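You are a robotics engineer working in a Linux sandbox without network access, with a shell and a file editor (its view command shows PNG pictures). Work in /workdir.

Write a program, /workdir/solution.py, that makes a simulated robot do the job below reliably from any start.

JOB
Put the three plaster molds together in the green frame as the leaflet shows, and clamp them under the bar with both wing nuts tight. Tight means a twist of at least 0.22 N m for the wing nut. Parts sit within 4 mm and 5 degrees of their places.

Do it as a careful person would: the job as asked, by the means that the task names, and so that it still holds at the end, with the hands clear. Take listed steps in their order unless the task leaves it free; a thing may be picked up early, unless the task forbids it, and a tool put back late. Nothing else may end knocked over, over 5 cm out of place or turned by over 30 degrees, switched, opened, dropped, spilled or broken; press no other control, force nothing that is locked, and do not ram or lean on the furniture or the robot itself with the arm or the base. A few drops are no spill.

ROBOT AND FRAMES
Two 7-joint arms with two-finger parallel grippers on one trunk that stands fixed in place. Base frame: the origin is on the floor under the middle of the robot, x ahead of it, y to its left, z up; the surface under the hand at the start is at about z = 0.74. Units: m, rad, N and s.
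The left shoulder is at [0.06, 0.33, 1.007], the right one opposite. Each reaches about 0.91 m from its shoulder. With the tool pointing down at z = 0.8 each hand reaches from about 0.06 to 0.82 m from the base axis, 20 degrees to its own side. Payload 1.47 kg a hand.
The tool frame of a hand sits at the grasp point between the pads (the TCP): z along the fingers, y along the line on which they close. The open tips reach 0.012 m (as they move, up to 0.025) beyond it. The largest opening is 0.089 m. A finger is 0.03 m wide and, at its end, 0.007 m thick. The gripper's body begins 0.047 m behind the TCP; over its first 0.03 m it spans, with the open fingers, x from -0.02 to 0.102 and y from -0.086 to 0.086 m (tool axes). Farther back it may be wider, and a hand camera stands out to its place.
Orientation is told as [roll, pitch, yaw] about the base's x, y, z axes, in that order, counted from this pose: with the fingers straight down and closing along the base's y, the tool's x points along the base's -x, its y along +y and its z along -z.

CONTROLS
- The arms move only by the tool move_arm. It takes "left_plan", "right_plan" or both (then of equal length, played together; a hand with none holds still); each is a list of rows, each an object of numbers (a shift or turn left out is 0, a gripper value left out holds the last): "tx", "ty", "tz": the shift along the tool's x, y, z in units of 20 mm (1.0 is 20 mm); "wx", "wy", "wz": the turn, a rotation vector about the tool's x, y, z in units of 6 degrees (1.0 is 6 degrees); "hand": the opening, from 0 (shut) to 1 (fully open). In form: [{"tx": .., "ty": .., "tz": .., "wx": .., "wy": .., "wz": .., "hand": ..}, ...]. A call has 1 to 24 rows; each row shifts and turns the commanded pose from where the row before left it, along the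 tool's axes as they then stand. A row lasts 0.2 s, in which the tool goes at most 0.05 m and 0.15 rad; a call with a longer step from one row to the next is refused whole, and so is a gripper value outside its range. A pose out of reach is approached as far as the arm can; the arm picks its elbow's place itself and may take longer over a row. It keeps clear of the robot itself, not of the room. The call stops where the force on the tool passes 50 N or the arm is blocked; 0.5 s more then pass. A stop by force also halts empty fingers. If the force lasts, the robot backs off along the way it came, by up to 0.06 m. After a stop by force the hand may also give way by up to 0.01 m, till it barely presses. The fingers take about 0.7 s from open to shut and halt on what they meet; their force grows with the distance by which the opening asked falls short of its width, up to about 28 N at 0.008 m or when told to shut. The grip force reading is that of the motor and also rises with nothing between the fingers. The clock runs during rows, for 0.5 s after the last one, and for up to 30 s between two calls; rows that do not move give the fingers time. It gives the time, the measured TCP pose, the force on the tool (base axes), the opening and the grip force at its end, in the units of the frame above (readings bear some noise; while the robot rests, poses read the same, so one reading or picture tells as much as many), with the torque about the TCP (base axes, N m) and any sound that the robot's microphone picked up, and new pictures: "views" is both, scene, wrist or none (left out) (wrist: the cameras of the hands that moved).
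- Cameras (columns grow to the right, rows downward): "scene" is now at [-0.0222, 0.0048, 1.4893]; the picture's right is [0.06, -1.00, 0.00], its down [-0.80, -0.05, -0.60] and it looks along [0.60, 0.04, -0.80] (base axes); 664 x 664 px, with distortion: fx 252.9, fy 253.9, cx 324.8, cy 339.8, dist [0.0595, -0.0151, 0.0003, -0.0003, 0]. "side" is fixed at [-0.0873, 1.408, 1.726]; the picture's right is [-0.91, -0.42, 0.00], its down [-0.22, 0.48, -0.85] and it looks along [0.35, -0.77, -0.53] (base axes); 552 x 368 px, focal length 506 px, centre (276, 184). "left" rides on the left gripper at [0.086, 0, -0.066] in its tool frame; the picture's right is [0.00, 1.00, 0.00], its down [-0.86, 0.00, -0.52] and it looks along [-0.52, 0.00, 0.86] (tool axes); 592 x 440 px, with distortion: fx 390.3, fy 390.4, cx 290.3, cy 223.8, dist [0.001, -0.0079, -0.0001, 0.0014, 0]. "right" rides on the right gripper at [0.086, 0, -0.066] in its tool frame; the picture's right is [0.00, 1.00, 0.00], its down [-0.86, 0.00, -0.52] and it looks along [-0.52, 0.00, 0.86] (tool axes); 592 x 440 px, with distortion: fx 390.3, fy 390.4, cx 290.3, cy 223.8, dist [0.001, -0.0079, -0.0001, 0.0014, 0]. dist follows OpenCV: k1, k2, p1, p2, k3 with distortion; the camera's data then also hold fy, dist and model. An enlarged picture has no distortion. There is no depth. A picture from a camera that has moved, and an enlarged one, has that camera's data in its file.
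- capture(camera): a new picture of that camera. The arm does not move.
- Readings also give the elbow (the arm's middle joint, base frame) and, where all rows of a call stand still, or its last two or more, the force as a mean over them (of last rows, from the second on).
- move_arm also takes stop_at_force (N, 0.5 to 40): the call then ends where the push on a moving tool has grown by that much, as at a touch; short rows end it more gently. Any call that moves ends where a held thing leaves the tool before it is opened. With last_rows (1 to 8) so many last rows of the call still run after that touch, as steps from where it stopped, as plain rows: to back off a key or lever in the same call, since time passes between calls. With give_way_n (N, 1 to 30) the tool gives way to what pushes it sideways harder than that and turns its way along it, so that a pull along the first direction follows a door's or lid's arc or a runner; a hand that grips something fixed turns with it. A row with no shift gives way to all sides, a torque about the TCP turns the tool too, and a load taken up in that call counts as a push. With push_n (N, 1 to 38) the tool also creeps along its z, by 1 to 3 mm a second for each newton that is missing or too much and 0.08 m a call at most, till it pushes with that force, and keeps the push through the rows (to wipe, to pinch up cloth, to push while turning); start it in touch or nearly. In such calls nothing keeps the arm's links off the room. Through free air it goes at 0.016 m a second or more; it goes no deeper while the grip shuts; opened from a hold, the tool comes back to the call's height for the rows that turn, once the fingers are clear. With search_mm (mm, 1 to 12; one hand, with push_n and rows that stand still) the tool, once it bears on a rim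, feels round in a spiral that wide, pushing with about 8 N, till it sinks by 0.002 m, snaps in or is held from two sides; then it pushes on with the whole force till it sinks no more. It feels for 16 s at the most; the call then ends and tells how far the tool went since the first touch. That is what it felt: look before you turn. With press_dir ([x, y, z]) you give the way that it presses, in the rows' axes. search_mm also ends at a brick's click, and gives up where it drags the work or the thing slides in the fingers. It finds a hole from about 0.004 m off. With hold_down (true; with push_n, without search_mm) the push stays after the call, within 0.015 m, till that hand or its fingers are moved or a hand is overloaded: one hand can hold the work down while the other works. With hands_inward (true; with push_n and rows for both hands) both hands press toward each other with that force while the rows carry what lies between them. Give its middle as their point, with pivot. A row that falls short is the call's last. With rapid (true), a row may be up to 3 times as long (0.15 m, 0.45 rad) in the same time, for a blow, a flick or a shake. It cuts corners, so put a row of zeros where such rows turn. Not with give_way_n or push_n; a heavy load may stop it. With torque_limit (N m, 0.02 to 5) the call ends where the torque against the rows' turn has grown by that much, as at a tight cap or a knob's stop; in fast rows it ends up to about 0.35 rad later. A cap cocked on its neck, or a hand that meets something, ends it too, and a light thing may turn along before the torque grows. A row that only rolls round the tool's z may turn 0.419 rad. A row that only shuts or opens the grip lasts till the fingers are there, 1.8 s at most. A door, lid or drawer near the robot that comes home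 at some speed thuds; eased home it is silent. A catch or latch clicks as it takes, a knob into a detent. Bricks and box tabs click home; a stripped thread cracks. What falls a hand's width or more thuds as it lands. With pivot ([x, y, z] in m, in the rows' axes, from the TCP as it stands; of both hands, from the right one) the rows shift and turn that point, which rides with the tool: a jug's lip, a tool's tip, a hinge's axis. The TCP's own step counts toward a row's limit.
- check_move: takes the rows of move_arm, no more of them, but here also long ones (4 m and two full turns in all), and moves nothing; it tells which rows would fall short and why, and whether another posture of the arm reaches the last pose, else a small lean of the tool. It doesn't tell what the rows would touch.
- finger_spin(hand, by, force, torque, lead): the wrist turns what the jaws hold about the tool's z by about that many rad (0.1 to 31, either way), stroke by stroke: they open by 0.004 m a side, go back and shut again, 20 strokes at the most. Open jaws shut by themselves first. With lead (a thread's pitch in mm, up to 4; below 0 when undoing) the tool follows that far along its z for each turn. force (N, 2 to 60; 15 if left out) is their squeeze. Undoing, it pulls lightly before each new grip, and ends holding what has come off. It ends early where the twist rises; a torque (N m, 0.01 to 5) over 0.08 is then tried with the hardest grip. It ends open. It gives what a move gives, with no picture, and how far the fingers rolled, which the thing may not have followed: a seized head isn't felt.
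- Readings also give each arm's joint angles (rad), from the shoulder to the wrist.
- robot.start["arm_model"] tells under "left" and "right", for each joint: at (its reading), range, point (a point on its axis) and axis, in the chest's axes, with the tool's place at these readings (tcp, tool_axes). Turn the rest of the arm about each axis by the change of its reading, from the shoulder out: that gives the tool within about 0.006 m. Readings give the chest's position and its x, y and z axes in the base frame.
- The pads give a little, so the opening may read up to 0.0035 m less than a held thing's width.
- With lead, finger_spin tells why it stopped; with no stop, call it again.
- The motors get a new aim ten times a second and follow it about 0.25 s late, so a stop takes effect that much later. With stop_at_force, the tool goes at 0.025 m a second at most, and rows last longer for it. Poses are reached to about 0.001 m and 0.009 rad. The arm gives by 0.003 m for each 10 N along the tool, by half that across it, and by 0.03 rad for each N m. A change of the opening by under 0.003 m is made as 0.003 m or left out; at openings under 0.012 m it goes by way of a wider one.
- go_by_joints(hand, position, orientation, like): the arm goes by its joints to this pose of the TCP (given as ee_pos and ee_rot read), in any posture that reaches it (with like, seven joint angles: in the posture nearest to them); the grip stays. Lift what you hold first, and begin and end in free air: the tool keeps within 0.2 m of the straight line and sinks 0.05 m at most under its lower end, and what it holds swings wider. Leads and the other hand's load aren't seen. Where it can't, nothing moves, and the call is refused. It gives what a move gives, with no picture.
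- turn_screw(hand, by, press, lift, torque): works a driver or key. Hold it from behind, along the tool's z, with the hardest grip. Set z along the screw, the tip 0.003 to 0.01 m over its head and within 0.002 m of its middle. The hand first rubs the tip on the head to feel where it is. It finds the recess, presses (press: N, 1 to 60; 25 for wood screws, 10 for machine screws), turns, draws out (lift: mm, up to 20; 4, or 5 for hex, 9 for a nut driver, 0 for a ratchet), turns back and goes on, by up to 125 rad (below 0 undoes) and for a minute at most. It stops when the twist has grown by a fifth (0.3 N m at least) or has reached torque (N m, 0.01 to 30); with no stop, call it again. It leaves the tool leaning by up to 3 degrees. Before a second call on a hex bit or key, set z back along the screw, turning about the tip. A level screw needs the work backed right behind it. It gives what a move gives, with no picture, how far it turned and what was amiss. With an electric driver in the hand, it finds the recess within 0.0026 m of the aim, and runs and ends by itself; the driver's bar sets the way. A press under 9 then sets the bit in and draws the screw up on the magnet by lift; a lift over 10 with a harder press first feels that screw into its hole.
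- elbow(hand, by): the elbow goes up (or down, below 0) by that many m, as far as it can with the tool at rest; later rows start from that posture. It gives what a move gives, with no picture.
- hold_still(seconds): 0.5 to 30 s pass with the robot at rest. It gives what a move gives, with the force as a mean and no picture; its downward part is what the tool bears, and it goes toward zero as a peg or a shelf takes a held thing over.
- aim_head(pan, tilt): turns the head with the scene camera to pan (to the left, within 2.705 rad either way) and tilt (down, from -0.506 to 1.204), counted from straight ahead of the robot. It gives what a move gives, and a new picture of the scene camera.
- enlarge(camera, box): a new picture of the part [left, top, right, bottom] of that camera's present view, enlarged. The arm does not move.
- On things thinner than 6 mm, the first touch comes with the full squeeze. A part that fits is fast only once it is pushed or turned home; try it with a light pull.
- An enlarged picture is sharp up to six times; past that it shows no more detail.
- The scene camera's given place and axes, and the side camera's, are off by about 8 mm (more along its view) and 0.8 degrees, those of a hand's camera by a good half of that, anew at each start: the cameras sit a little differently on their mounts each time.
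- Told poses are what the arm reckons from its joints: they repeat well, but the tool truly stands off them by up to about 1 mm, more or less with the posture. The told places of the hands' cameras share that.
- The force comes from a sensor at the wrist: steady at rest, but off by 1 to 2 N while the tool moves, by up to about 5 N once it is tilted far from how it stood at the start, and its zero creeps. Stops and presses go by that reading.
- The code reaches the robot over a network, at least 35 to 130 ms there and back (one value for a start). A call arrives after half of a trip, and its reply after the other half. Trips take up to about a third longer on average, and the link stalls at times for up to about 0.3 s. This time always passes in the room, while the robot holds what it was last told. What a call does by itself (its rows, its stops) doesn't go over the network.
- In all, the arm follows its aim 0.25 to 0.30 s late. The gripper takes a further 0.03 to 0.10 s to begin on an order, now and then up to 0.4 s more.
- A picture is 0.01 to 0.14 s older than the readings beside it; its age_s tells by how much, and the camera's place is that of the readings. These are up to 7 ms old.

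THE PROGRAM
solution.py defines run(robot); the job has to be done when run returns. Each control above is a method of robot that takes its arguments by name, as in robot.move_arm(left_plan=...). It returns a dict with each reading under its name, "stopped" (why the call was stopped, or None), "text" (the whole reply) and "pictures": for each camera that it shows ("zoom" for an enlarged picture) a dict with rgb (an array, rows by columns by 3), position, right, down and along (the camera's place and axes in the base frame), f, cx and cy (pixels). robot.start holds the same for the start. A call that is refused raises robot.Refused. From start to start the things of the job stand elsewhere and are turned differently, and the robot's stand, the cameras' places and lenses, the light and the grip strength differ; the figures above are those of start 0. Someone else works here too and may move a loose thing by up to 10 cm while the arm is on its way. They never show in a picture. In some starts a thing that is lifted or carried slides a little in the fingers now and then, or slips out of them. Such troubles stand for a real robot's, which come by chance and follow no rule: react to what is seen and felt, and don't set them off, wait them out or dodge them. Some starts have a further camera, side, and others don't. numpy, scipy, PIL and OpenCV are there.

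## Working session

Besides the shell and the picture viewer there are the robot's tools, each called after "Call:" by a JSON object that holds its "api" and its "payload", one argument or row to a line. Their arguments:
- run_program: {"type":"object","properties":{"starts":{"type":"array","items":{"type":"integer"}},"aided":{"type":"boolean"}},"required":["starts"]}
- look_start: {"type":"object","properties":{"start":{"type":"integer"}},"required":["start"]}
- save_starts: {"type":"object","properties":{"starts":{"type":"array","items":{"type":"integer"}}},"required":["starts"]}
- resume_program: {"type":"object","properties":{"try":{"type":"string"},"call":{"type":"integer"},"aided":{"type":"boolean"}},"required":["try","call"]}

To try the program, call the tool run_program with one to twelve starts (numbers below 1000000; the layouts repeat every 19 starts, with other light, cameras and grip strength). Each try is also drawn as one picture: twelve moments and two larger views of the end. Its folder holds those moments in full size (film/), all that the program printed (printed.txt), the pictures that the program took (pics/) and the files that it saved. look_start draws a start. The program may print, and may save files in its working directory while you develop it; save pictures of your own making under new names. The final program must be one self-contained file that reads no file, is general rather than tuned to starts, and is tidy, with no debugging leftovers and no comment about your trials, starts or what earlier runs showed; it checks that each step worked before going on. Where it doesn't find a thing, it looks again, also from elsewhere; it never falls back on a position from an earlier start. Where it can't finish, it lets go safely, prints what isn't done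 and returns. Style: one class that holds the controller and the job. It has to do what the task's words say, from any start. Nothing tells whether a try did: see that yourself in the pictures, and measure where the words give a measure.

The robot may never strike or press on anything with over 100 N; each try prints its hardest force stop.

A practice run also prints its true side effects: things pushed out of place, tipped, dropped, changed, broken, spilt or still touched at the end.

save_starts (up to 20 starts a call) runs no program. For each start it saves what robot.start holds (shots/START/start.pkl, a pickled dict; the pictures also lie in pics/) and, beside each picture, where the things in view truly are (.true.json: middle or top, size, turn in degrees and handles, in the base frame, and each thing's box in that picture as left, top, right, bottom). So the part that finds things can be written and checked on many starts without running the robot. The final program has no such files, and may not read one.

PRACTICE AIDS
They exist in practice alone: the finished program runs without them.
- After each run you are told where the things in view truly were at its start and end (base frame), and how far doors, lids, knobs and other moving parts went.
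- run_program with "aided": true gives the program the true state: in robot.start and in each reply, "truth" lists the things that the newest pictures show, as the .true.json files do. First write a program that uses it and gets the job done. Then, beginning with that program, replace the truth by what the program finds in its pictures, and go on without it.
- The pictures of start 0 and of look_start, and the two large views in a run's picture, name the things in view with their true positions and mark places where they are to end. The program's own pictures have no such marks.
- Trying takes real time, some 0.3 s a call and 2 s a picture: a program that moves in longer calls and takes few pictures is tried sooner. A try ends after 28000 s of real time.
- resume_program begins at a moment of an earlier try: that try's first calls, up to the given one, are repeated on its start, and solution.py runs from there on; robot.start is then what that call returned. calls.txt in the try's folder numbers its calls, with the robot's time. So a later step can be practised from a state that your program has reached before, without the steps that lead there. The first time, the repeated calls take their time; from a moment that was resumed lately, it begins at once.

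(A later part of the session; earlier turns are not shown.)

Call:
{"api": "run_program", "payload": {
  "starts": [86,50,51,52,53,54,55,56]
}}

```text
start 86: the program ran to its end; ended at 1327 s after 670 calls; force stops 0; side effects: none; picture: runs/029_start86/film.png
truly, at the start (base frame, m): mold foot middle [0.679, 0.306, 0.76], turned -98.0 degrees; mold half middle [0.586, 0.175, 0.785], turned 37.0 degrees; mold half middle [0.582, -0.279, 0.785], turned -149.0 degrees; mold collar middle [0.615, -0.385, 0.764], turned -90.0 degrees; mold foot middle [0.441, 0.31, 0.763], turned 52.0 degrees; mold half middle [0.483, 0.178, 0.785], turned -64.0 degrees; mold half middle [0.465, -0.285, 0.785], turned 30.0 degrees; mold collar middle [0.39, -0.485, 0.758], turned 9.0 degrees; mold foot middle [0.348, 0.318, 0.763], turned 172.0 degrees; mold half middle [0.377, 0.215, 0.785], turned -167.0 degrees; mold half middle [0.353, -0.26, 0.785], turned -35.0 degrees; mold collar middle [0.624, -0.482, 0.758], turned 18.0 degrees; clamp bar middle [0.44, -0.05, 0.761], turned -90.0 degrees; wing nut middle [0.364, 0.116, 0.759], turned 132.0 degrees; wing nut middle [0.342, -0.163, 0.757], turned -179.0 degrees; mold board middle [0.5, -0.05, 0.746], turned -90.0 degrees
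truly, at the end (base frame, m): mold foot middle [0.56, -0.137, 0.773], turned -90.0 degrees; mold half middle [0.541, 0.038, 0.812], turned 90.0 degrees; mold half middle [0.581, -0.137, 0.812], turned -90.0 degrees; mold collar middle [0.561, -0.136, 0.852], turned -90.0 degrees; mold foot middle [0.56, -0.049, 0.773], turned 90.0 degrees; mold half middle [0.581, 0.038, 0.812], turned -90.0 degrees; mold half middle [0.581, -0.049, 0.812], turned -90.0 degrees; mold collar middle [0.562, 0.038, 0.852], turned -90.0 degrees; mold foot middle [0.561, 0.038, 0.773], turned 90.0 degrees; mold half middle [0.541, -0.049, 0.812], turned 90.0 degrees; mold half middle [0.541, -0.137, 0.812], turned 90.0 degrees; mold collar middle [0.562, -0.05, 0.852], turned 90.0 degrees; clamp bar middle [0.56, -0.049, 0.873], turned -90.0 degrees; wing nut middle [0.56, 0.101, 0.894], turned 20.0 degrees; wing nut middle [0.56, -0.199, 0.894], turned -159.0 degrees
The molds are together and clamped.

start 50: the program ran to its end; ended at 1329 s after 690 calls; force stops 0; side effects: none; picture: runs/029_start50/film.png
truly, at the start (base frame, m): mold foot middle [0.582, 0.311, 0.76], turned 27.0 degrees; mold half middle [0.5, 0.185, 0.785], turned -37.0 degrees; mold half middle [0.523, -0.29, 0.785], turned 125.0 degrees; mold collar middle [0.531, -0.394, 0.764], turned 51.0 degrees; mold foot middle [0.479, 0.281, 0.763], turned 17.0 degrees; mold half middle [0.406, 0.173, 0.785], turned -176.0 degrees; mold half middle [0.424, -0.271, 0.785], turned 62.0 degrees; mold collar middle [0.4, -0.385, 0.764], turned -90.0 degrees; mold foot middle [0.255, 0.324, 0.763], turned -175.0 degrees; mold half middle [0.248, -0.016, 0.785], turned -141.0 degrees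; mold half middle [0.241, -0.384, 0.785], turned -94.0 degrees; mold collar middle [0.352, -0.48, 0.758], turned -1.0 degrees; clamp bar middle [0.34, -0.05, 0.761], turned -90.0 degrees; wing nut middle [0.253, 0.105, 0.759], turned 17.0 degrees; wing nut middle [0.276, -0.263, 0.759], turned 35.0 degrees; mold frame middle [0.46, -0.05, 0.821], turned -90.0 degrees
truly, at the end (base frame, m): mold foot middle [0.461, -0.138, 0.773], turned 90.0 degrees; mold half middle [0.48, 0.039, 0.812], turned -90.0 degrees; mold half middle [0.441, -0.138, 0.812], turned 90.0 degrees; mold collar middle [0.462, -0.138, 0.852], turned 90.0 degrees; mold foot middle [0.461, -0.05, 0.773], turned -90.0 degrees; mold half middle [0.44, 0.039, 0.812], turned 90.0 degrees; mold half middle [0.481, -0.138, 0.812], turned -90.0 degrees; mold collar middle [0.461, -0.05, 0.852], turned -90.0 degrees; mold foot middle [0.46, 0.039, 0.773], turned -90.0 degrees; mold half middle [0.481, -0.05, 0.812], turned -90.0 degrees; mold half middle [0.441, -0.05, 0.812], turned 90.0 degrees; mold collar middle [0.46, 0.039, 0.852], turned 90.0 degrees; clamp bar middle [0.461, -0.051, 0.873], turned -90.0 degrees; wing nut middle [0.46, 0.1, 0.894], turned -76.0 degrees; wing nut middle [0.46, -0.2, 0.894], turned -174.0 degrees
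The molds are together and clamped.

start 51: the program ran to its end; ended at 1460 s after 745 calls; force stops 0; side effects: none; picture: runs/029_start51/film.png
truly, at the start (base frame, m): mold foot middle [0.63, 0.321, 0.76], turned -148.0 degrees; mold half middle [0.593, 0.196, 0.785], turned -70.0 degrees; mold half middle [0.513, -0.288, 0.785], turned 76.0 degrees; mold collar middle [0.562, -0.419, 0.764], turned 79.0 degrees; mold foot middle [0.45, 0.285, 0.763], turned -90.0 degrees; mold half middle [0.449, 0.19, 0.785], turned -90.0 degrees; mold half middle [0.437, -0.292, 0.785], turned 147.0 degrees; mold collar middle [0.449, -0.418, 0.764], turned 128.0 degrees; mold foot middle [0.31, 0.3, 0.763], turned 154.0 degrees; mold half middle [0.315, 0.185, 0.785], turned -63.0 degrees; mold half middle [0.299, -0.305, 0.785], turned 26.0 degrees; mold collar middle [0.352, -0.445, 0.763], turned 1.0 degrees; clamp bar middle [0.39, -0.05, 0.761], turned -90.0 degrees; wing nut middle [0.292, -0.021, 0.759], turned 41.0 degrees; wing nut middle [0.328, -0.111, 0.759], turned -5.0 degrees; mold frame middle [0.51, -0.05, 0.821], turned -90.0 degrees
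truly, at the end (base frame, m): mold foot middle [0.51, -0.139, 0.773], turned -90.0 degrees; mold half middle [0.528, 0.038, 0.812], turned -90.0 degrees; mold half middle [0.491, -0.139, 0.812], turned 90.0 degrees; mold collar middle [0.511, -0.139, 0.852], turned 90.0 degrees; mold foot middle [0.51, -0.051, 0.773], turned -90.0 degrees; mold half middle [0.53, -0.05, 0.812], turned -90.0 degrees; mold half middle [0.531, -0.139, 0.812], turned -90.0 degrees; mold collar middle [0.51, -0.05, 0.852], turned -90.0 degrees; mold foot middle [0.509, 0.037, 0.773], turned 90.0 degrees; mold half middle [0.489, 0.038, 0.812], turned 90.0 degrees; mold half middle [0.49, -0.05, 0.812], turned 90.0 degrees; mold collar middle [0.509, 0.038, 0.852], turned -90.0 degrees; clamp bar middle [0.511, -0.05, 0.873], turned -90.0 degrees; wing nut middle [0.51, -0.2, 0.894], turned 31.0 degrees; wing nut middle [0.509, 0.1, 0.894], turned 32.0 degrees
The molds are together and clamped.

start 52: the program ran to its end; ended at 1353 s after 665 calls; force stops 0; side effects: none; picture: runs/029_start52/film.png
truly, at the start (base frame, m): mold foot middle [0.687, 0.377, 0.759], turned 155.0 degrees; mold half middle [0.624, 0.266, 0.785], turned 113.0 degrees; mold half middle [0.641, -0.167, 0.785], turned 86.0 degrees; mold collar middle [0.581, -0.272, 0.764], turned -180.0 degrees; mold foot middle [0.5, 0.385, 0.763], turned -90.0 degrees; mold half middle [0.499, 0.29, 0.785], turned -90.0 degrees; mold half middle [0.501, -0.19, 0.785], turned 90.0 degrees; mold collar middle [0.5, -0.285, 0.764], turned -90.0 degrees; mold foot middle [0.376, 0.432, 0.763], turned -91.0 degrees; mold half middle [0.386, 0.289, 0.785], turned 109.0 degrees; mold half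 middle [0.353, 0.078, 0.785], turned 20.0 degrees; mold collar middle [0.435, -0.372, 0.758], turned 73.0 degrees; clamp bar middle [0.44, 0.05, 0.761], turned -90.0 degrees; wing nut middle [0.342, 0.193, 0.759], turned 116.0 degrees; wing nut middle [0.439, -0.172, 0.759], turned -137.0 degrees; mold board middle [0.5, 0.05, 0.746], turned -90.0 degrees
truly, at the end (base frame, m): mold foot middle [0.561, -0.038, 0.773], turned 90.0 degrees; mold half middle [0.542, 0.049, 0.812], turned 90.0 degrees; mold half middle [0.541, -0.039, 0.812], turned 90.0 degrees; mold collar middle [0.562, 0.049, 0.852], turned -90.0 degrees; mold foot middle [0.561, 0.05, 0.773], turned -90.0 degrees; mold half middle [0.581, 0.137, 0.812], turned -90.0 degrees; mold half middle [0.581, -0.038, 0.812], turned -90.0 degrees; mold collar middle [0.562, -0.038, 0.852], turned -90.0 degrees; mold foot middle [0.561, 0.138, 0.773], turned -90.0 degrees; mold half middle [0.542, 0.137, 0.812], turned 90.0 degrees; mold half middle [0.581, 0.05, 0.812], turned -90.0 degrees; mold collar middle [0.562, 0.138, 0.852], turned -90.0 degrees; clamp bar middle [0.56, 0.05, 0.873], turned -90.0 degrees; wing nut middle [0.56, -0.1, 0.894], turned 92.0 degrees; wing nut middle [0.56, 0.2, 0.894], turned -134.0 degrees
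The molds are together and clamped.

start 53: the program ran to its end; ended at 2215 s after 939 calls; force stops 0; side effects: none; picture: runs/029_start53/film.png
truly, at the start (base frame, m): mold foot middle [0.515, 0.385, 0.763], turned -90.0 degrees; mold half middle [0.498, 0.278, 0.785], turned -48.0 degrees; mold half middle [0.53, -0.188, 0.785], turned 69.0 degrees; mold collar middle [0.513, -0.3, 0.764], turned -102.0 degrees; mold foot middle [0.4, 0.385, 0.763], turned -90.0 degrees; mold half middle [0.394, 0.274, 0.785], turned -70.0 degrees; mold half middle [0.422, -0.172, 0.785], turned 169.0 degrees; mold collar middle [0.396, -0.362, 0.76], turned -33.0 degrees; mold foot middle [0.26, 0.453, 0.76], turned 68.0 degrees; mold half middle [0.29, 0.336, 0.785], turned -10.0 degrees; mold half middle [0.26, -0.125, 0.785], turned -93.0 degrees; mold collar middle [0.291, -0.382, 0.758], turned 3.0 degrees; clamp bar middle [0.34, 0.05, 0.761], turned -90.0 degrees; wing nut middle [0.272, 0.02, 0.759], turned 80.0 degrees; wing nut middle [0.259, -0.273, 0.759], turned 103.0 degrees; mold frame middle [0.46, 0.05, 0.821], turned -90.0 degrees
truly, at the end (base frame, m): mold foot middle [0.46, 0.051, 0.773], turned 90.0 degrees; mold half middle [0.479, 0.051, 0.812], turned -90.0 degrees; mold half middle [0.481, -0.039, 0.812], turned -90.0 degrees; mold collar middle [0.461, -0.039, 0.852], turned -90.0 degrees; mold foot middle [0.461, 0.138, 0.773], turned -90.0 degrees; mold half middle [0.482, 0.138, 0.812], turned -90.0 degrees; mold half middle [0.441, -0.038, 0.812], turned 90.0 degrees; mold collar middle [0.46, 0.051, 0.852], turned 90.0 degrees; mold foot middle [0.461, -0.038, 0.773], turned 90.0 degrees; mold half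 middle [0.442, 0.138, 0.812], turned 90.0 degrees; mold half middle [0.44, 0.051, 0.812], turned 90.0 degrees; mold collar middle [0.461, 0.139, 0.852], turned -90.0 degrees; clamp bar middle [0.46, 0.05, 0.873], turned -90.0 degrees; wing nut middle [0.46, -0.1, 0.894], turned -102.0 degrees; wing nut middle [0.461, 0.2, 0.894], turned 39.0 degrees
The molds are together and clamped.

start 54: the program ran to its end; ended at 1478 s after 704 calls; force stops 0; side effects: none; picture: runs/029_start54/film.png
truly, at the start (base frame, m): mold foot middle [0.565, 0.335, 0.763], turned -90.0 degrees; mold half middle [0.688, 0.28, 0.762], turned -69.0 degrees; mold half middle [0.515, -0.214, 0.785], turned -11.0 degrees; mold collar middle [0.548, -0.371, 0.764], turned 156.0 degrees; mold foot middle [0.45, 0.335, 0.763], turned -90.0 degrees; mold half middle [0.479, 0.219, 0.785], turned 88.0 degrees; mold half middle [0.451, -0.24, 0.785], turned 90.0 degrees; mold collar middle [0.395, -0.428, 0.759], turned 133.0 degrees; mold foot middle [0.335, 0.38, 0.763], turned 0.0 degrees; mold half middle [0.356, 0.239, 0.785], turned 63.0 degrees; mold half middle [0.299, -0.131, 0.785], turned 19.0 degrees; mold collar middle [0.335, -0.335, 0.764], turned -90.0 degrees; clamp bar middle [0.39, 0.0, 0.761], turned -90.0 degrees; wing nut middle [0.331, 0.147, 0.759], turned -22.0 degrees; wing nut middle [0.305, -0.002, 0.759], turned 131.0 degrees; mold frame middle [0.51, 0.0, 0.821], turned -90.0 degrees
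truly, at the end (base frame, m): mold foot middle [0.51, 0.0, 0.773], turned -90.0 degrees; mold half middle [0.49, -0.088, 0.812], turned 90.0 degrees; mold half middle [0.491, 0.0, 0.812], turned 90.0 degrees; mold collar middle [0.51, -0.087, 0.852], turned -90.0 degrees; mold foot middle [0.511, 0.088, 0.773], turned -90.0 degrees; mold half middle [0.531, 0.0, 0.812], turned -90.0 degrees; mold half middle [0.531, 0.088, 0.812], turned -90.0 degrees; mold collar middle [0.511, 0.0, 0.852], turned 90.0 degrees; mold foot middle [0.509, -0.087, 0.773], turned 90.0 degrees; mold half middle [0.491, 0.088, 0.812], turned 90.0 degrees; mold half middle [0.53, -0.087, 0.812], turned -90.0 degrees; mold collar middle [0.51, 0.089, 0.852], turned 90.0 degrees; clamp bar middle [0.51, 0.001, 0.873], turned -90.0 degrees; wing nut middle [0.509, -0.149, 0.894], turned 31.0 degrees; wing nut middle [0.51, 0.151, 0.894], turned -140.0 degrees
The molds are together and clamped.

start 55: the program ran to its end; ended at 1665 s after 823 calls; force stops 0; side effects: none; picture: runs/029_start55/film.png
truly, at the start (base frame, m): mold foot middle [0.565, 0.335, 0.763], turned -90.0 degrees; mold half middle [0.549, 0.24, 0.785], turned -90.0 degrees; mold half middle [0.589, -0.212, 0.785], turned 28.0 degrees; mold collar middle [0.348, -0.307, 0.764], turned 98.0 degrees; mold foot middle [0.45, 0.335, 0.763], turned -90.0 degrees; mold half middle [0.382, 0.258, 0.785], turned -75.0 degrees; mold half middle [0.451, -0.24, 0.785], turned 90.0 degrees; mold collar middle [0.45, -0.335, 0.764], turned -90.0 degrees; mold foot middle [0.332, 0.366, 0.763], turned 95.0 degrees; mold half middle [0.295, 0.229, 0.785], turned 171.0 degrees; mold half middle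 [0.277, -0.442, 0.761], turned -25.0 degrees; mold collar middle [0.436, -0.425, 0.758], turned -75.0 degrees; clamp bar middle [0.39, 0.0, 0.761], turned -90.0 degrees; wing nut middle [0.32, 0.11, 0.763], turned -90.0 degrees; wing nut middle [0.36, -0.227, 0.759], turned -59.0 degrees; mold frame middle [0.51, 0.0, 0.821], turned -90.0 degrees
truly, at the end (base frame, m): mold foot middle [0.511, 0.0, 0.773], turned -90.0 degrees; mold half middle [0.531, 0.088, 0.812], turned -90.0 degrees; mold half middle [0.531, -0.087, 0.812], turned -90.0 degrees; mold collar middle [0.512, 0.088, 0.852], turned 90.0 degrees; mold foot middle [0.511, 0.088, 0.773], turned -90.0 degrees; mold half middle [0.531, 0.0, 0.812], turned -90.0 degrees; mold half middle [0.492, 0.0, 0.812], turned 90.0 degrees; mold collar middle [0.512, -0.087, 0.852], turned -89.0 degrees; mold foot middle [0.511, -0.087, 0.773], turned -90.0 degrees; mold half middle [0.492, 0.088, 0.812], turned 90.0 degrees; mold half middle [0.492, -0.087, 0.812], turned 90.0 degrees; mold collar middle [0.512, 0.0, 0.852], turned -90.0 degrees; clamp bar middle [0.511, 0.0, 0.873], turned -90.0 degrees; wing nut middle [0.511, -0.15, 0.894], turned -103.0 degrees; wing nut middle [0.51, 0.15, 0.894], turned -158.0 degrees
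The molds are together and clamped.

start 56: the program ran to its end; ended at 1512 s after 730 calls; force stops 0; side effects: none; picture: runs/029_start56/film.png
truly, at the start (base frame, m): mold foot middle [0.68, 0.332, 0.76], turned -89.0 degrees; mold half middle [0.697, 0.26, 0.773], turned -6.0 degrees; mold half middle [0.717, -0.264, 0.773], turned 102.0 degrees; mold collar middle [0.391, -0.433, 0.752], turned 91.0 degrees; mold foot middle [0.5, 0.335, 0.763], turned -90.0 degrees; mold half middle [0.472, 0.246, 0.785], turned -89.0 degrees; mold half middle [0.369, -0.19, 0.785], turned 120.0 degrees; mold collar middle [0.403, -0.288, 0.764], turned 91.0 degrees; mold foot middle [0.362, 0.366, 0.763], turned 0.0 degrees; mold half middle [0.351, 0.248, 0.785], turned -176.0 degrees; mold half middle [0.366, -0.106, 0.785], turned 61.0 degrees; mold collar middle [0.632, -0.302, 0.764], turned -166.0 degrees; clamp bar middle [0.44, 0.0, 0.761], turned -90.0 degrees; wing nut middle [0.361, 0.133, 0.759], turned -10.0 degrees; wing nut middle [0.348, 0.037, 0.759], turned -23.0 degrees; mold board middle [0.5, 0.0, 0.746], turned -90.0 degrees
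truly, at the end (base frame, m): mold foot middle [0.561, -0.088, 0.773], turned -90.0 degrees; mold half middle [0.542, 0.0, 0.812], turned 90.0 degrees; mold half middle [0.542, -0.089, 0.812], turned 90.0 degrees; mold collar middle [0.562, 0.0, 0.852], turned 90.0 degrees; mold foot middle [0.561, 0.0, 0.773], turned -90.0 degrees; mold half middle [0.581, 0.088, 0.812], turned -90.0 degrees; mold half middle [0.582, -0.089, 0.812], turned -90.0 degrees; mold collar middle [0.561, 0.088, 0.852], turned -90.0 degrees; mold foot middle [0.561, 0.088, 0.773], turned -90.0 degrees; mold half middle [0.541, 0.088, 0.812], turned 90.0 degrees; mold half middle [0.581, 0.0, 0.812], turned -90.0 degrees; mold collar middle [0.562, -0.089, 0.852], turned 90.0 degrees; clamp bar middle [0.561, 0.0, 0.873], turned -90.0 degrees; wing nut middle [0.56, 0.15, 0.894], turned -162.0 degrees; wing nut middle [0.561, -0.15, 0.894], turned 86.0 degrees
The molds are together and clamped.
```

```bash
cd /workdir/runs; for r in 029_start*; do echo == $r; grep "^SURVEY\|^LOOK\|^STUDY\|nuts at\|short\|forget\|^END\|rough\|left the tool\|aside\|Error" $r/log.txt | cut -c1-150; grep twisted $r/log.txt | tail -2 | cut -c1-150; done
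```

```text
== 029_start50
SURVEY t 17.6
LOOK FOR [ 0.522 -0.292  0.785] [] t 410.2
  forget half [517.9, -291.6, 785.0] yaw 127.3 tilt 0.0 R0.81/0.97/2.59
STUDY 3 nut [252.2, 104.7, 759.2] yaw 17.3 tilt 119.0 -> nut [252.1, 104.6, 760.0] yaw 16.8 tilt 119.0 0.79 t 679.7
  stop stopped in row 22 (right hand): the held thing left the tool [-0.7  0.8  1.7] [-0.24 -0.06 -0.03]
  forget nut [475.2, -317.3, 759.9] yaw 101.4 tilt 97.3 R0.71/0.93/1.25
LOOK FOR [ 0.469 -0.332  0.819] ['nut'] t 906.1
  stop stopped in row 4 (right hand): the held thing left the tool [-0.9 -0.2  1.2] [ 0.04 -0.24  0.04]
  forget nut [519.9, -324.4, 759.9] yaw 107.7 tilt 97.3 R0.66/0.90/0.78
LOOK FOR [ 0.526 -0.323  0.792] ['nut'] t 946.0
nuts at [144.0, 143.4]
END t 1328.9
  twisted 0.33 0.044 6.0 [0.36 0.37 0.36]
  twisted 0.33 0.048 19.6 [0.25 0.27 0.27 0.31 0.3  0.3  0.31 0.34 0.38]
== 029_start51
SURVEY t 17.6
LOOK FOR [0.448 0.189 0.785] [] t 280.3
  forget half [448.8, 185.4, 785.0] yaw -92.4 tilt 0.0 R0.82/0.94/2.37
STUDY 2 nut [290.5, -22.9, 759.2] yaw 41.2 tilt 119.0 -> nut [292.1, -23.6, 759.5] yaw 40.6 tilt 118.3 0.85 t 694.1
STUDY 2 nut [289.9, -21.3, 759.2] yaw 40.4 tilt 119.0 -> nut [292.3, -23.6, 759.5] yaw 40.2 tilt 118.9 0.84 t 769.7
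  stop stopped in row 12 (left hand): the held thing left the tool [-1.1  0.1  0.8] [-0.06 -0.07 -0.06]
  forget nut [353.9, -23.5, 759.9] yaw -61.6 tilt 97.3 R0.69/0.95/1.26
LOOK FOR [ 0.344 -0.026  0.865] ['nut'] t 1030.0
nuts at [140.9, 143.4]
END t 1460.4
  twisted 0.33 0.0 23.8 [0.2  0.26 0.29 0.3  0.23 0.29 0.28 0.33 0.31 0.35]
  twisted 0.33 0.01 6.0 [0.39 0.41 0.44]
== 029_start52
SURVEY t 16.5
STUDY 3 nut [342.8, 194.5, 759.2] yaw 115.5 tilt 119.0 -> nut [343.2, 194.3, 759.2] yaw 115.7 tilt 119.3 0.85 t 652.5
nuts at [142.4, 144.8]
END t 1353.4
  twisted 0.33 -0.01 27.4 [0.2  0.26 0.29 0.27 0.23 0.27 0.35 0.29 0.26 0.37 0.36]
  twisted 0.33 0.016 6.0 [0.37 0.44 0.4 ]
== 029_start53
SURVEY t 19.1
  stop stopped in row 7 (left hand): the held thing left the tool [ 0.3  0.1 -0.6] [-0.01  0.04  0.  ]
  forget foot [515.1, 384.9, 763.0] yaw 90.0 tilt 0.0 R0.63/1.00/4.15
LOOK FOR [0.525 0.286 0.918] ['foot'] t 148.3
  stop stopped in row 5 (left hand): the held thing left the tool [ 0.  -0.3  0.3] [0.03 0.04 0.  ]
  forget half [422.6, -173.0, 785.0] yaw 168.7 tilt 0.0 R0.76/0.95/2.66
LOOK FOR [ 0.426 -0.179  0.913] ['half'] t 374.6
  stop stopped in row 4 (left hand): the held thing left the tool [0.3 0.5 0. ] [-0.08  0.05 -0.02]
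  forget half [261.9, -125.3, 785.0] yaw -93.3 tilt 0.0 R0.78/0.96/3.62
LOOK FOR [ 0.294 -0.122  0.887] ['half'] t 437.1
SURVEY t 463.1
  short [ 56.  44.  26.  81. -65.  79. -57.] [ 78.  41.  -7.  84. -45.  66. -64.] [ 0.381 -0.219  0.862] [ 0.67  0.24 -0.71] t: 747.3 left_ee_pos: [0.
  short [ 55.  43.  27.  82. -65.  78. -57.] [ 78.  41.  -7.  84. -45.  66. -64.] [ 0.381 -0.219  0.862] [ 0.67  0.24 -0.71] t: 749.2 left_ee_pos: [0.
  short [ 56.  44.  26.  82. -65.  78. -57.] [ 78.  41.  -7.  84. -45.  66. -64.] [ 0.381 -0.219  0.862] [ 0.67  0.24 -0.71] t: 751.0 left_ee_pos: [0.
LOOK FOR [ 0.446 -0.196  0.778] ['half'] t 751.0
SURVEY t 909.2
LOOK FOR [ 0.32  -0.152  0.78 ] [] t 1032.8
LOOK FOR [ 0.321 -0.151  0.78 ] [] t 1078.7
LOOK FOR [ 0.327 -0.145  0.782] [] t 1147.2
  forget half [321.5, -146.7, 784.4] yaw -49.5 tilt 96.7 R0.50/0.95/2.91
nuts at [144.6, 143.1]
END t 2214.6
  twisted 0.33 -0.01 11.6 [0.3  0.24 0.31 0.39 0.46]
  twisted 0.33 0.01 6.4 [0.27 0.31 0.43]
== 029_start54
SURVEY t 19.0
LOOK FOR [0.354 0.24  0.785] [] t 418.9
  forget half [354.2, 242.4, 785.0] yaw 65.5 tilt 0.0 R0.79/0.95/2.84
nuts at [141.7, 141.8]
END t 1478.4
  twisted 0.33 0.02 28.2 [0.25 0.24 0.29 0.2  0.22 0.23 0.35 0.34 0.32]
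  twisted 0.33 -0.026 6.0 [0.31 0.38 0.39]
== 029_start55
SURVEY t 19.2
  stop stopped in row 7 (left hand): the held thing left the tool [-0.4 -0.2 -0.1] [ 0.03 -0.05  0.  ]
  forget half [548.6, 240.0, 785.0] yaw -89.8 tilt 0.0 R0.82/0.92/2.84
LOOK FOR [0.559 0.156 0.876] ['half'] t 316.4
  aside [ 0.525 -0.245  0.785]
LOOK FOR [ 0.489 -0.088  0.812] [] t 451.8
  aside [0.515 0.26  0.761]
LOOK FOR [ 0.514 -0.     0.874] [] t 793.5
  aside [0.38  0.2   0.761]
LOOK FOR [ 0.513 -0.     0.874] [] t 926.0
  aside [0.535 0.235 0.764]
LOOK FOR [0.512 0.151 0.902] [] t 1254.2
nuts at [142.3, 142.3]
END t 1665.3
  twisted 0.33 0.01 6.4 [0.38 0.27 0.44]
  twisted 0.33 0.03 6.0 [0.41 0.35 0.5 ]
== 029_start56
SURVEY t 19.3
SURVEY t 559.7
STUDY 3 nut [347.4, 36.2, 760.6] yaw -23.7 tilt 123.2 -> nut [347.0, 35.9, 759.9] yaw -23.5 tilt 123.3 0.9 t 738.1
STUDY 3 nut [359.7, 132.1, 759.2] yaw -10.0 tilt 119.0 -> nut [359.9, 131.6, 759.8] yaw -9.8 tilt 119.5 0.9 t 759.8
STUDY 3 nut [360.7, 133.8, 759.2] yaw -10.4 tilt 119.0 -> nut [360.0, 131.7, 760.0] yaw -9.8 tilt 119.6 0.9 t 830.4
  stop stopped in row 7 (right hand): the held thing left the tool [-0.5 -0.1  0.5] [ 0.05 -0.09  0.  ]
  forget nut [406.2, -30.3, 764.0] yaw 137.2 tilt 0.0 R0.71/0.87/1.31
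LOOK FOR [ 0.441 -0.05   0.889] ['nut'] t 908.5
STUDY 3 nut [360.5, 131.9, 759.2] yaw -8.9 tilt 119.0 -> nut [360.0, 131.7, 759.9] yaw -9.7 tilt 119.6 0.89 t 951.1
nuts at [141.3, 143.7]
END t 1512.2
  twisted 0.33 0.0 13.8 [0.24 0.33 0.26 0.31 0.38 0.33]
  twisted 0.33 0.0 6.0 [0.31 0.38 0.37]
== 029_start86
SURVEY t 18.6
STUDY 3 nut [340.6, -161.5, 758.3] yaw 169.2 tilt 138.5 -> nut [340.7, -163.2, 756.9] yaw -177.5 tilt 146.9 0.75 t 632.5
nuts at [141.0, 142.4]
END t 1326.5
  twisted 0.33 -0.012 18.3 [0.28 0.29 0.27 0.3  0.3  0.32 0.31 0.35 0.34]
  twisted 0.33 -0.008 8.5 [0.27 0.31 0.36 0.43]
```

```bash
cd /workdir/runs; ../dev/lg 029_start55 | awk '/^MOVE bar/{f=1} f' | grep -v "opened\|rolled\|pull" | head -110 | cut -c1-190
```

```text
MOVE bar [392.1, -1.2, 761.0] yaw -89.7 tilt 0.0 left final 0.8 w 0.044  lean 0 0 to [ 0.514 -0.     0.874] t 694.2
  g048  bar [388.8, -0.8, 761.0] yaw -89.7 tilt 0.0 e0.99 c0.90 l0.78 moved [-3.2  0.4 -0.  -0.  -0.  -0.1] dz 0.5
  depths [-5.0, -5.0, -5.0]
  width 0.044 0.044 [ 0.  -0.1 -0.1]
  elbow left 0.007 0.001 [ -4.  27.  49.  98. -22.  66. 141.] [ 18.  20.  21.  98.  -8.  63. 132.] [0.23 0.3  1.25] [0.0002 0.    ] 1.3 None
  g049 held bar [512.5, -0.8, 909.5] yaw -89.5 tilt 0.6 e0.98 c0.58 l0.33 moved [-0.9 -0.8  0.   0.3 -0.   0.1] dz 1.0
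  poised [-0.2  0.3 -0.1  0.1 -0.  -0.1]
  stop stopped in row 1 (left hand): force [-0.3 -0.7  0. ] [-0.02 -0.03 -0.02]
  height [ 0.9 -0.7 25.8  0.1 -0.  -0.1]
  stop stopped in row 1 (left hand): force [ 0.  -0.7  0.2] [ 0.07 -0.01  0.01]
  height [ 0.   0.1 25.9  0.1 -0.  -0.1]
  g050 held bar [513.3, -0.1, 910.5] yaw -90.0 tilt 0.2 e0.97 c0.59 l0.33 moved [ 0.1  0.4  0.   0.1  0.  -0. ] dz 0.6
  poised [-0.2 -0.7 -0.4  0.3  0.  -0.1]
  stop stopped in row 1 (left hand): force [-0.1 -1.   0.2] [-0.06  0.01 -0.01]
  height [ 0.4 -1.1 26.   0.2  0.  -0.1]
  stop stopped in row 1 (left hand): force [-0.5  0.1  0.7] [0.04 0.03 0.03]
  height [ 0.2 -0.9 26.   0.  -0.2 -0.1]
  g051 held bar [513.1, 0.1, 909.3] yaw -89.9 tilt 0.4 e0.98 c0.59 l0.33 moved [-0.2 -0.4  0.1  0.1  0.   0. ] dz 1.1
  poised [-0.5  0.2 -0.2  0.1 -0.3 -0.1]
  stop stopped in row 1 (left hand): force [-0.6 -0.2  1.1] [0.24 0.06 0.06]
  height [ 0.4 -0.6 25.9 -0.   0.3  0.4]
  stop stopped in row 1 (left hand): force [-0.2 -0.4  0.7] [0.11 0.04 0.07]
  height [ 0.2 -0.5 25.9 -0.1 -0.   0.4]
  g052 held bar [513.4, -0.8, 910.0] yaw -89.8 tilt 0.1 e0.98 c0.59 l0.33 moved [0.2 0.3 0.  0.1 0.  0.1] dz 0.8
  poised [ 0.1 -0.  -0.5  0.1 -0.  -0. ]
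  stop stopped in row 1 (left hand): force [-0.5 -0.4  0.2] [-0.15 -0.05  0.  ]
  height [ 0.7 -0.4 25.7  0.1  0.1 -0. ]
  stop stopped in row 1 (left hand): force [-0.6 -0.2  0.7] [-0.04 -0.02 -0.01]
  height [-0.   0.1 25.8  0.1  0.1 -0. ]
  g053 held bar [513.3, 1.8, 910.0] yaw -89.8 tilt 0.2 e0.98 c0.61 l0.33 moved [-0.1  0.1  0.   0.   0.   0. ] dz 0.5
  poised [-0.2 -0.2  0.1  0.1 -0.  -0. ]
  stop stopped in row 1 (left hand): force [-0.2 -0.2 -0.4] [-0.05 -0.02  0.01]
  height [ 0.8 -0.9 25.7 -0.  -0.  -0. ]
  stop stopped in row 1 (left hand): force [-0.6 -0.4  0.6] [-0.01 -0.01  0.02]
  height [ 0.1 -0.3 25.7 -0.1 -0.1 -0. ]
  g054 held bar [514.7, 0.0, 909.9] yaw -89.8 tilt 0.2 e0.98 c0.58 l0.33 moved [0.  0.1 0.  0.2 0.  0. ] dz 0.8
  poised [ 0.1  0.1  0.1  0.2 -0.1 -0. ]
  stop stopped in row 1 (left hand): force [ 0.  -0.7  0.5] [0.13 0.02 0.06]
  height [ 0.4  0.4 25.8  0.2 -0.1 -0. ]
  stop stopped in row 1 (left hand): force [-0.2 -0.2 -0.1] [-0.07 -0.01  0.02]
  height [ 0.4  0.3 25.8 -0.1 -0.2  0.1]
  g055 held bar [511.9, -1.1, 910.1] yaw -89.7 tilt 0.3 e0.96 c0.57 l0.33 moved [-0.1 -0.5  0.   0.2  0.   0.1] dz 1.0
  poised [-0.3 -0.1 -0.7  0.   0.3  0.1]
  stop stopped in row 1 (left hand): force [-0.2 -0.4  0.4] [0.08 0.01 0.03]
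  height [ 0.9 -0.7 25.6 -0.1 -0.1 -0. ]
  stop stopped in row 1 (left hand): force [-0.1 -0.5  0.5] [-0.19  0.01  0.01]
  height [-0.1  0.1 25.9 -0.2 -0.1 -0. ]
  g056 held bar [514.2, -3.3, 909.9] yaw -89.9 tilt 0.6 e0.97 c0.58 l0.33 moved [ 0.2 -0.2  0.1  0.2  0.  -0. ] dz 1.1
  poised [ 0.2 -0.1  0.1  0.1  0.1 -0.1]
  stop stopped in row 1 (left hand): force [-0.1 -0.6  0.4] [-0.17  0.04 -0.03]
  height [ 0.9 -0.6 25.7 -0.1  0.1 -0.1]
  stop stopped in row 1 (left hand): force [-0.3 -0.3  0.4] [0.04 0.   0.05]
  height [ 0.8 -0.6 25.7 -0.1 -0.2 -0.1]
  aside [0.515 0.26  0.761]
  g057 held bar [512.5, 260.4, 786.9] yaw 40.2 tilt 0.3 e0.98 c0.62 l0.30 moved [-1.8 -0.8  0.  -0.  -0.   0. ] dz 1.0
  stop stopped in row 12 (left hand): force [ 0.3 -0.4 -0.6] [ 0.05 -0.04  0.  ]
  down at [-1.7  0.6 -0.3]
  g058  bar [513.1, 260.1, 761.0] yaw 40.1 tilt 0.0 e0.99 c0.84 l0.78 moved [-1.9  0.1  0.   0.  -0.   0.1] dz 0.7
LOOK FOR [ 0.514 -0.     0.874] [] t 793.5
  off 2.0 0.22
MOVE bar [513.1, 260.1, 761.0] yaw 40.1 tilt 0.0 left final 1.0 w 0.044  lean 0 0 to [ 0.513 -0.     0.874] t 818.5
  elbow right 0.031 0.004 [ 27. -55. -28. 126. -23. 105.   4.] [ -6. -46. -13. 127.  -9.  98. -16.] [-0.12 -0.45  1.21] [0.0006 0.1146] 1.4 None
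  g059  bar [511.9, 259.9, 761.0] yaw 40.2 tilt 0.0 e0.99 c0.87 l0.78 moved [-1.2 -0.2 -0.  -0.   0.   0. ] dz 0.6
  depths [-5.0, -5.0, -5.0]
  width 0.044 0.044 [-0.3 -0.3 -0.9]
  elbow left 0.031 0.004 [-17.  39.  69.  96. -38.  72. -29.] [  0.  25.  42.  98. -18.  65. -42.] [0.26 0.34 1.22] [0.0002 0.5282] 1.4 None
  g060 held bar [513.0, -1.5, 909.9] yaw -89.9 tilt 0.2 e0.97 c0.48 l0.30 moved [-0.5 -1.4  0.   0.2 -0.1  0.2] dz 0.5
  poised [-0.3 -0.4 -0.1  0.3  0.1 -0. ]
  stop stopped in row 1 (left hand): force [-0.2 -0.3  0.9] [0.07 0.05 0.06]
  height [ 0.1 -0.6 26.   0.2  0.1 -0. ]
  stop stopped in row 1 (left hand): force [-0.2 -0.1  0.8] [-0.03  0.04 -0.02]
  height [ 0.2 -0.5 26.  -0.   0.1 -0. ]
  g061 held bar [512.9, -0.3, 909.9] yaw -89.9 tilt 0.2 e0.96 c0.49 l0.30 moved [ 0.1 -0.   0.  -0.  -0.   0. ] dz 0.6
  poised [ 0.   0.3 -0.1  0.2  0.  -0. ]
  stop stopped in row 1 (left hand): force [ 0.4 -0.3  0.2] [0.   0.09 0.03]
  height [-0.2 -0.9 26.   0.1  0.  -0. ]
  stop stopped in row 1 (left hand): force [0.4 0.1 0.2] [-0.14  0.07  0.04]
  height [-0.2 -0.8 26.   0.1  0.  -0. ]
  g062 held bar [512.5, 1.0, 909.8] yaw -89.8 tilt 0.2 e0.97 c0.51 l0.29 moved [-0.1  0.2  0.   0.  -0.   0. ] dz 0.5
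  poised [ 0.2  0.2 -0.3  0.2  0.   0. ]
  stop stopped in row 1 (left hand): force [ 0.4  0.1 -0.3] [-0.11  0.06  0.04]
  height [ 0.9 -0.5 26.1  0.1  0.   0. ]
  stop stopped in row 1 (left hand): force [ 0.  -0.1  0.4] [0.07 0.09 0.04]
  height [ 0.8 -0.3 26.2  0.1 -0.3  0. ]
  g063 held bar [512.6, 1.4, 909.3] yaw -89.8 tilt 0.3 e0.96 c0.44 l0.30 moved [ 0.2  0.2  0.1 -0.1 -0.  -0. ] dz 1.1
  poised [-0.1  0.3 -0.1 -0.   0.2  0. ]
  stop stopped in row 1 (left hand): force [ 0.5 -0.4  0.5] [0.07 0.07 0.02]
  height [ 0.3  0.3 25.9 -0.   0.2  0. ]
  stop stopped in row 1 (left hand): force [ 0.  -0.1  0.9] [0.07 0.09 0.02]
  height [ 0.2  0.4 25.9  0.1  0.3  0. ]
  g064 held bar [512.4, -2.1, 910.0] yaw -89.8 tilt 0.3 e0.97 c0.47 l0.30 moved [ 0.2 -0.1  0.   0.1 -0.   0. ] dz 0.8
  poised [-0.3  0.1  0.3  0.1 -0.3  0. ]
  stop stopped in row 1 (left hand): force [ 0.2 -0.5 -1.2] [0.07 0.04 0.01]
  height [ 0.2 -0.4 25.5  0.2 -0.3 -0. ]
  stop stopped in row 4 (left hand): force [ 0.1 -0.3  1.5] [0.05 0.05 0.02]
  height [-0.2 -0.2 11.8  0.  -0.1 -0.3]
  g065 held bar [511.4, -2.7, 911.1] yaw -88.7 tilt 0.9 e0.67 c0.25 l0.28 moved [ 0.7 -2.4  1.3  1.2 -0.   0.9] dz 2.3
  poised [-0.2 -1.7  0.3  0.   0.3 -0.1]
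  stop stopped in row 1 (left hand): force [ 0.1 -0.8 -1.1] [0.02 0.02 0.03]
  height [ 0.2 -1.6 18.  -0.4  0.1  0.1]
  stop stopped in row 3 (left hand): force [ 0.3 -2.5  0.2] [-0.02  0.05  0.02]
  height [ 0.3 -2.1 13.2  0.  -0.2 -0. ]
  off 3.1 0.59
  g066 held bar [512.1, -4.2, 910.1] yaw -89.5 tilt 0.8 e0.71 c0.23 l0.28 moved [ 0.5 -2.1  1.2  1.4 -0.   0.3] dz 2.2
  stop stopped in row 2 (left hand): force [ 0.5 -2.4 -1.6] [0.02 0.05 0.04]
  poised [-0.6 -7.   1.7  0.2 -0.1  0.3]
  stop stopped in row 1 (left hand): force [ 1.1 -5.3 -2.4] [0.04 0.05 0.14]
  height [-1.5 -6.6 16.9 -0.2 -0.2  0.5]
  stop stopped in row 3 (left hand): force [ 0.1 -2.4 -1.4] [0.12 0.03 0.01]
  height [-0.2 -6.7 16.1 -0.3 -0.2 -0. ]
```

```bash
cd /workdir/runs; for r in 02[1289]_start*; do echo -n "$r: "; awk '/^MOVE bar/{f=1; printf "| "} /^MOVE nut|^STUDY/{f=0} f&&/height/{gsub(/[\[\]]/," "); printf "%s ", $4}' $r/log.txt; echo; done; ../dev/lg 029_start55 | awk '/^MOVE bar/{f++} f>=2' | grep -v "opened\|rolled\|pull" | sed -n 40,90p | cut -c1-190; grep -n "mounts\| frame" 029_start55/log.txt | cut -c1-150 | awk 'NR<4||NR>44' | head -40
```

```text
021_start41: | -0.5 
021_start42: | -0.4 
021_start43: | 25.2 -0.4 
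021_start44: | -0. 
022_start44: | -0.6 
022_start46: | -0.4 
022_start47: | -0.7 
022_start48: | 0. 
028_start38: | 10.6 -1. 
028_start39: | 26. 26. 25.8 25.8 -0.4 
028_start40: | -0.3 
028_start45: | 26. 26. 25.9 25.8 -0.5 
028_start49: | 1.1 
028_start67: | -0.5 
029_start50: | 25.8 25.3 25.3 24.1 25.9 26. 26. 26. 24. -0.5 
029_start51: | 26.1 26.1 25.9 25.9 26. 25.9 25.9 25.9 25.9 25.9 25.8 25.5 -0.8 
029_start52: | -0.7 
029_start53: | -0.3 
029_start54: | -0.2 
029_start55: | 25.8 25.9 26. 26. 25.9 25.9 25.7 25.8 25.7 25.7 25.8 25.8 25.6 25.9 25.7 25.7 | 26. 26. 26. 26. 26.1 26.2 25.9 25.9 25.5 11.8 18. 13.2 16.9 16.1 26.7 26.5 | 0.1 
029_start56: | -0.2 
029_start86: | -0.4 
  height [ 0.2 -1.6 18.  -0.4  0.1  0.1]
  stop stopped in row 3 (left hand): force [ 0.3 -2.5  0.2] [-0.02  0.05  0.02]
  height [ 0.3 -2.1 13.2  0.  -0.2 -0. ]
  off 3.1 0.59
  g066 held bar [512.1, -4.2, 910.1] yaw -89.5 tilt 0.8 e0.71 c0.23 l0.28 moved [ 0.5 -2.1  1.2  1.4 -0.   0.3] dz 2.2
  stop stopped in row 2 (left hand): force [ 0.5 -2.4 -1.6] [0.02 0.05 0.04]
  poised [-0.6 -7.   1.7  0.2 -0.1  0.3]
  stop stopped in row 1 (left hand): force [ 1.1 -5.3 -2.4] [0.04 0.05 0.14]
  height [-1.5 -6.6 16.9 -0.2 -0.2  0.5]
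  stop stopped in row 3 (left hand): force [ 0.1 -2.4 -1.4] [0.12 0.03 0.01]
  height [-0.2 -6.7 16.1 -0.3 -0.2 -0. ]
  off 8.1 1.05
  g067 held bar [509.9, -1.6, 903.6] yaw -90.2 tilt 8.9 e0.97 c0.59 l0.28 moved [-1.4  3.6 -4.4  9.9 -0.1 -0.8] dz -3.9
  stop stopped in row 3 (left hand): force [ 0.4 -1.7 -2.7] [-0.14  0.04  0.02]
  g068 held bar [510.8, -2.1, 905.3] yaw -90.5 tilt 9.0 e0.97 c0.70 l0.28 moved [ 0.2 -1.7 -0.7  6.5 -0.1 -0.2] dz -0.9
  stop stopped in row 3 (left hand): force [0.  0.8 0.4] [-0.04  0.07 -0.03]
  g069 held bar [510.7, -1.8, 904.0] yaw -90.5 tilt 8.4 e0.95 c0.69 l0.28 moved [-0.2  0.1 -1.2  2.2 -0.1  0. ] dz -1.2
  g070 held bar [512.4, -0.5, 909.3] yaw -90.0 tilt 0.5 e0.97 c0.70 l0.28 moved [-0.  -0.4 -0.1 -0.3 -0.  -0.1] dz -0.1
  poised [-0.5 -0.1  0.4 -0.   0.3  0.4]
  stop stopped in row 1 (left hand): force [ 0.6 -0.8  1.3] [0.17 0.03 0.  ]
  height [ 0.3 -0.  26.7 -0.   0.   0.3]
  stop stopped in row 1 (left hand): force [ 0.3 -0.4  0.4] [0.05 0.02 0.03]
  height [-0.2 -0.2 26.5 -0.2 -0.1  0.3]
  aside [0.38  0.2   0.761]
  g071 held bar [377.7, 199.5, 786.7] yaw 79.8 tilt 0.3 e0.98 c0.64 l0.32 moved [-1.9 -1.5 -0.1 -0.  -0.  -0. ] dz -0.1
  stop stopped in row 8 (left hand): force [ 0.1 -0.1 -0.3] [ 0.02 -0.01  0.  ]
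  down at [-2.3 -1.   6. ]
  g072  bar [377.8, 198.9, 761.0] yaw 79.8 tilt 0.0 e0.99 c0.78 l0.68 moved [-2.2 -1.1  0.   0.  -0.  -0.2] dz 0.6
LOOK FOR [ 0.513 -0.     0.874] [] t 926.0
MOVE bar [380.0, 198.5, 761.0] yaw 79.9 tilt 0.0 right final 2.5 w 0.044  lean 0 0 to [0.513 0.    0.874] t 950.8
  g073  bar [380.9, 199.7, 761.0] yaw 79.8 tilt 0.0 e0.99 c0.89 l0.80 moved [ 0.9  1.2  0.   0.  -0.  -0.1] dz 0.7
  depths [-5.0, -5.0, -5.0]
  width 0.044 0.044 [-0.6  0.1  0.1]
  g074 held bar [513.4, -0.0, 910.9] yaw -89.6 tilt 0.1 e0.96 c0.33 l0.27 moved [0.5 0.2 0.1 0.1 0.1 0.3] dz 1.0
  poised [-0.1  0.   0.5  0.1 -0.1 -0.2]
  stop stopped in row 11 (right hand): force [-0.1  0.7 -0.2] [-0.08 -0.01  0.06]
  height [-0.2  0.7  0.1 -0.  -0.3  0.1]
  g075  bar [513.6, -0.2, 874.0] yaw -89.7 tilt 0.0 e0.99 c0.70 l0.70 moved [ 0.8 -1.1 -0.2  0.   0.3 -0.1] dz 0.7
  misfit [0.3 0.  0. ]
MOVE nut [322.3, 107.9, 764.0] yaw 89.4 tilt 0.0 right final 0.7 w 0.0033  lean 0 0 to [ 0.514 -0.15   0.902] t 990.1
  g076  nut [321.6, 110.3, 764.0] yaw 89.4 tilt 0.0 e0.78 c0.83 l0.26 moved [-0.7  2.4  0.  -0.  -0.   0.1] dz 0.1
  depths [-14.5, -14.5, -14.5]
  width 0.0041 0.0033 [ 0.  -0.1  0.1]
  g077 held nut [514.1, -150.1, 912.9] yaw 111.6 tilt 0.5 e0.91 c0.25 l0.06 moved [-0.2  0.6  0.   0.4  0.2  0. ] dz -0.1
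  poised [-0.2  0.2 -0.8  0.1  0.4 -0. ]
  stop stopped in row 7 (right hand): force [-0.2  0.6 -0.4] [-0.1   0.01  0.06]
  height [-0.8  0.3  1.7  0.   0.3 -0. ]
  g078  nut [512.8, -150.4, 896.4] yaw -67.9 tilt 0.2 e0.87 c0.82 l0.26 moved [ 1.1 -0.3  0.  -0.   0.   0.5] dz 0.5
MOVE nut [363.6, -227.4, 759.2] yaw -60.5 tilt 119.0 right park 9.6 w 0.046  lean 1 23 to [ 0.36  -0.165  0.76 ] t 1113.3
  g079  nut [362.0, -227.4, 759.2] yaw -58.6 tilt 119.0 e0.86 c0.94 l0.27 moved [-1.5  0.1  0.  -0.   0.   1.9] dz -0.1
  depths [-2.5, -2.5, -2.5]
7:mounts {'left': array([ 2.4,  0.9,  0. , 11.8, -2.8,  1. ]), 'right': array([ -1.3,  -7.7,   5.1,   7.7,   4.3, -11.5])}
8:    frame [511.1, -0.1, 752.0] yaw -89.7 tilt 0.0
32:  frame 0.63 0.79 frame [509.3, -0.2, 752.0] yaw -89.7 tilt 0.0
280:  frame 0.34 0.62 frame [509.7, 0.1, 752.0] yaw -89.7 tilt 0.0
286:  frame 1.0 1.0 frame [509.7, 0.1, 752.0] yaw -89.7 tilt 0.0
294:  frame 1.0 1.0 frame [509.7, 0.1, 752.0] yaw -89.7 tilt 0.0
302:  frame 1.0 1.0 frame [509.7, 0.1, 752.0] yaw -89.7 tilt 0.0
310:  frame 1.0 1.0 frame [509.7, 0.1, 752.0] yaw -89.7 tilt 0.0
318:  frame 1.0 1.0 frame [509.7, 0.1, 752.0] yaw -89.7 tilt 0.0
326:  frame 1.0 1.0 frame [509.7, 0.1, 752.0] yaw -89.7 tilt 0.0
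334:  frame 1.0 1.0 frame [509.7, 0.1, 752.0] yaw -89.7 tilt 0.0
342:  frame 1.0 1.0 frame [509.7, 0.1, 752.0] yaw -89.7 tilt 0.0
351:  frame 1.0 1.0 frame [509.7, 0.1, 752.0] yaw -89.7 tilt 0.0
356:  frame 1.0 1.0 frame [509.7, 0.1, 752.0] yaw -89.7 tilt 0.0
361:  frame 0.4 0.62 frame [512.8, -0.2, 752.0] yaw -89.8 tilt 0.0
369:  frame 0.48 0.61 frame [510.3, -0.8, 752.0] yaw -89.9 tilt 0.0
375:  frame 1.0 1.0 frame [510.3, -0.8, 752.0] yaw -89.9 tilt 0.0
383:  frame 1.0 1.0 frame [510.3, -0.8, 752.0] yaw -89.9 tilt 0.0
391:  frame 1.0 1.0 frame [510.3, -0.8, 752.0] yaw -89.9 tilt 0.0
399:  frame 1.0 1.0 frame [510.3, -0.8, 752.0] yaw -89.9 tilt 0.0
407:  frame 1.0 1.0 frame [510.3, -0.8, 752.0] yaw -89.9 tilt 0.0
415:  frame 1.0 1.0 frame [510.3, -0.8, 752.0] yaw -89.9 tilt 0.0
424:  frame 1.0 1.0 frame [510.3, -0.8, 752.0] yaw -89.9 tilt 0.0
434:  frame 1.0 1.0 frame [510.3, -0.8, 752.0] yaw -89.9 tilt 0.0
438:  frame 1.0 1.0 frame [510.3, -0.8, 752.0] yaw -89.9 tilt 0.0
442:  frame 1.0 1.0 frame [510.3, -0.8, 752.0] yaw -89.9 tilt 0.0
445:  frame 1.0 1.0 frame [510.3, -0.8, 752.0] yaw -89.9 tilt 0.0
454:  frame 1.0 1.0 frame [510.3, -0.8, 752.0] yaw -89.9 tilt 0.0
459:  frame 0.59 0.7 frame [510.4, 0.3, 752.0] yaw -89.7 tilt 0.0
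463:  frame 0.41 0.63 frame [512.8, 0.2, 752.0] yaw -89.8 tilt 0.0
471:  frame 0.5 0.5 frame [512.8, 0.3, 752.0] yaw -89.8 tilt 0.0
476:  frame 1.0 1.0 frame [512.8, 0.3, 752.0] yaw -89.8 tilt 0.0
482:  frame 0.76 0.76 frame [513.2, -0.2, 752.0] yaw -89.8 tilt 0.0
491:  frame 0.32 0.88 frame [511.6, -0.2, 752.0] yaw -89.8 tilt 0.0
525:  frame 0.7 0.7 frame [512.7, -0.2, 752.0] yaw -89.8 tilt 0.0
529:  frame 1.0 1.0 frame [512.7, -0.2, 752.0] yaw -89.8 tilt 0.0
536:  frame 1.0 1.0 frame [512.7, -0.2, 752.0] yaw -89.8 tilt 0.0
541:  frame 1.0 1.0 frame [512.7, -0.2, 752.0] yaw -89.8 tilt 0.0
545:  frame 0.54 0.54 frame [512.1, 0.6, 752.0] yaw -89.9 tilt 0.0
552:  frame 1.0 1.0 frame [512.1, 0.6, 752.0] yaw -89.9 tilt 0.0
```

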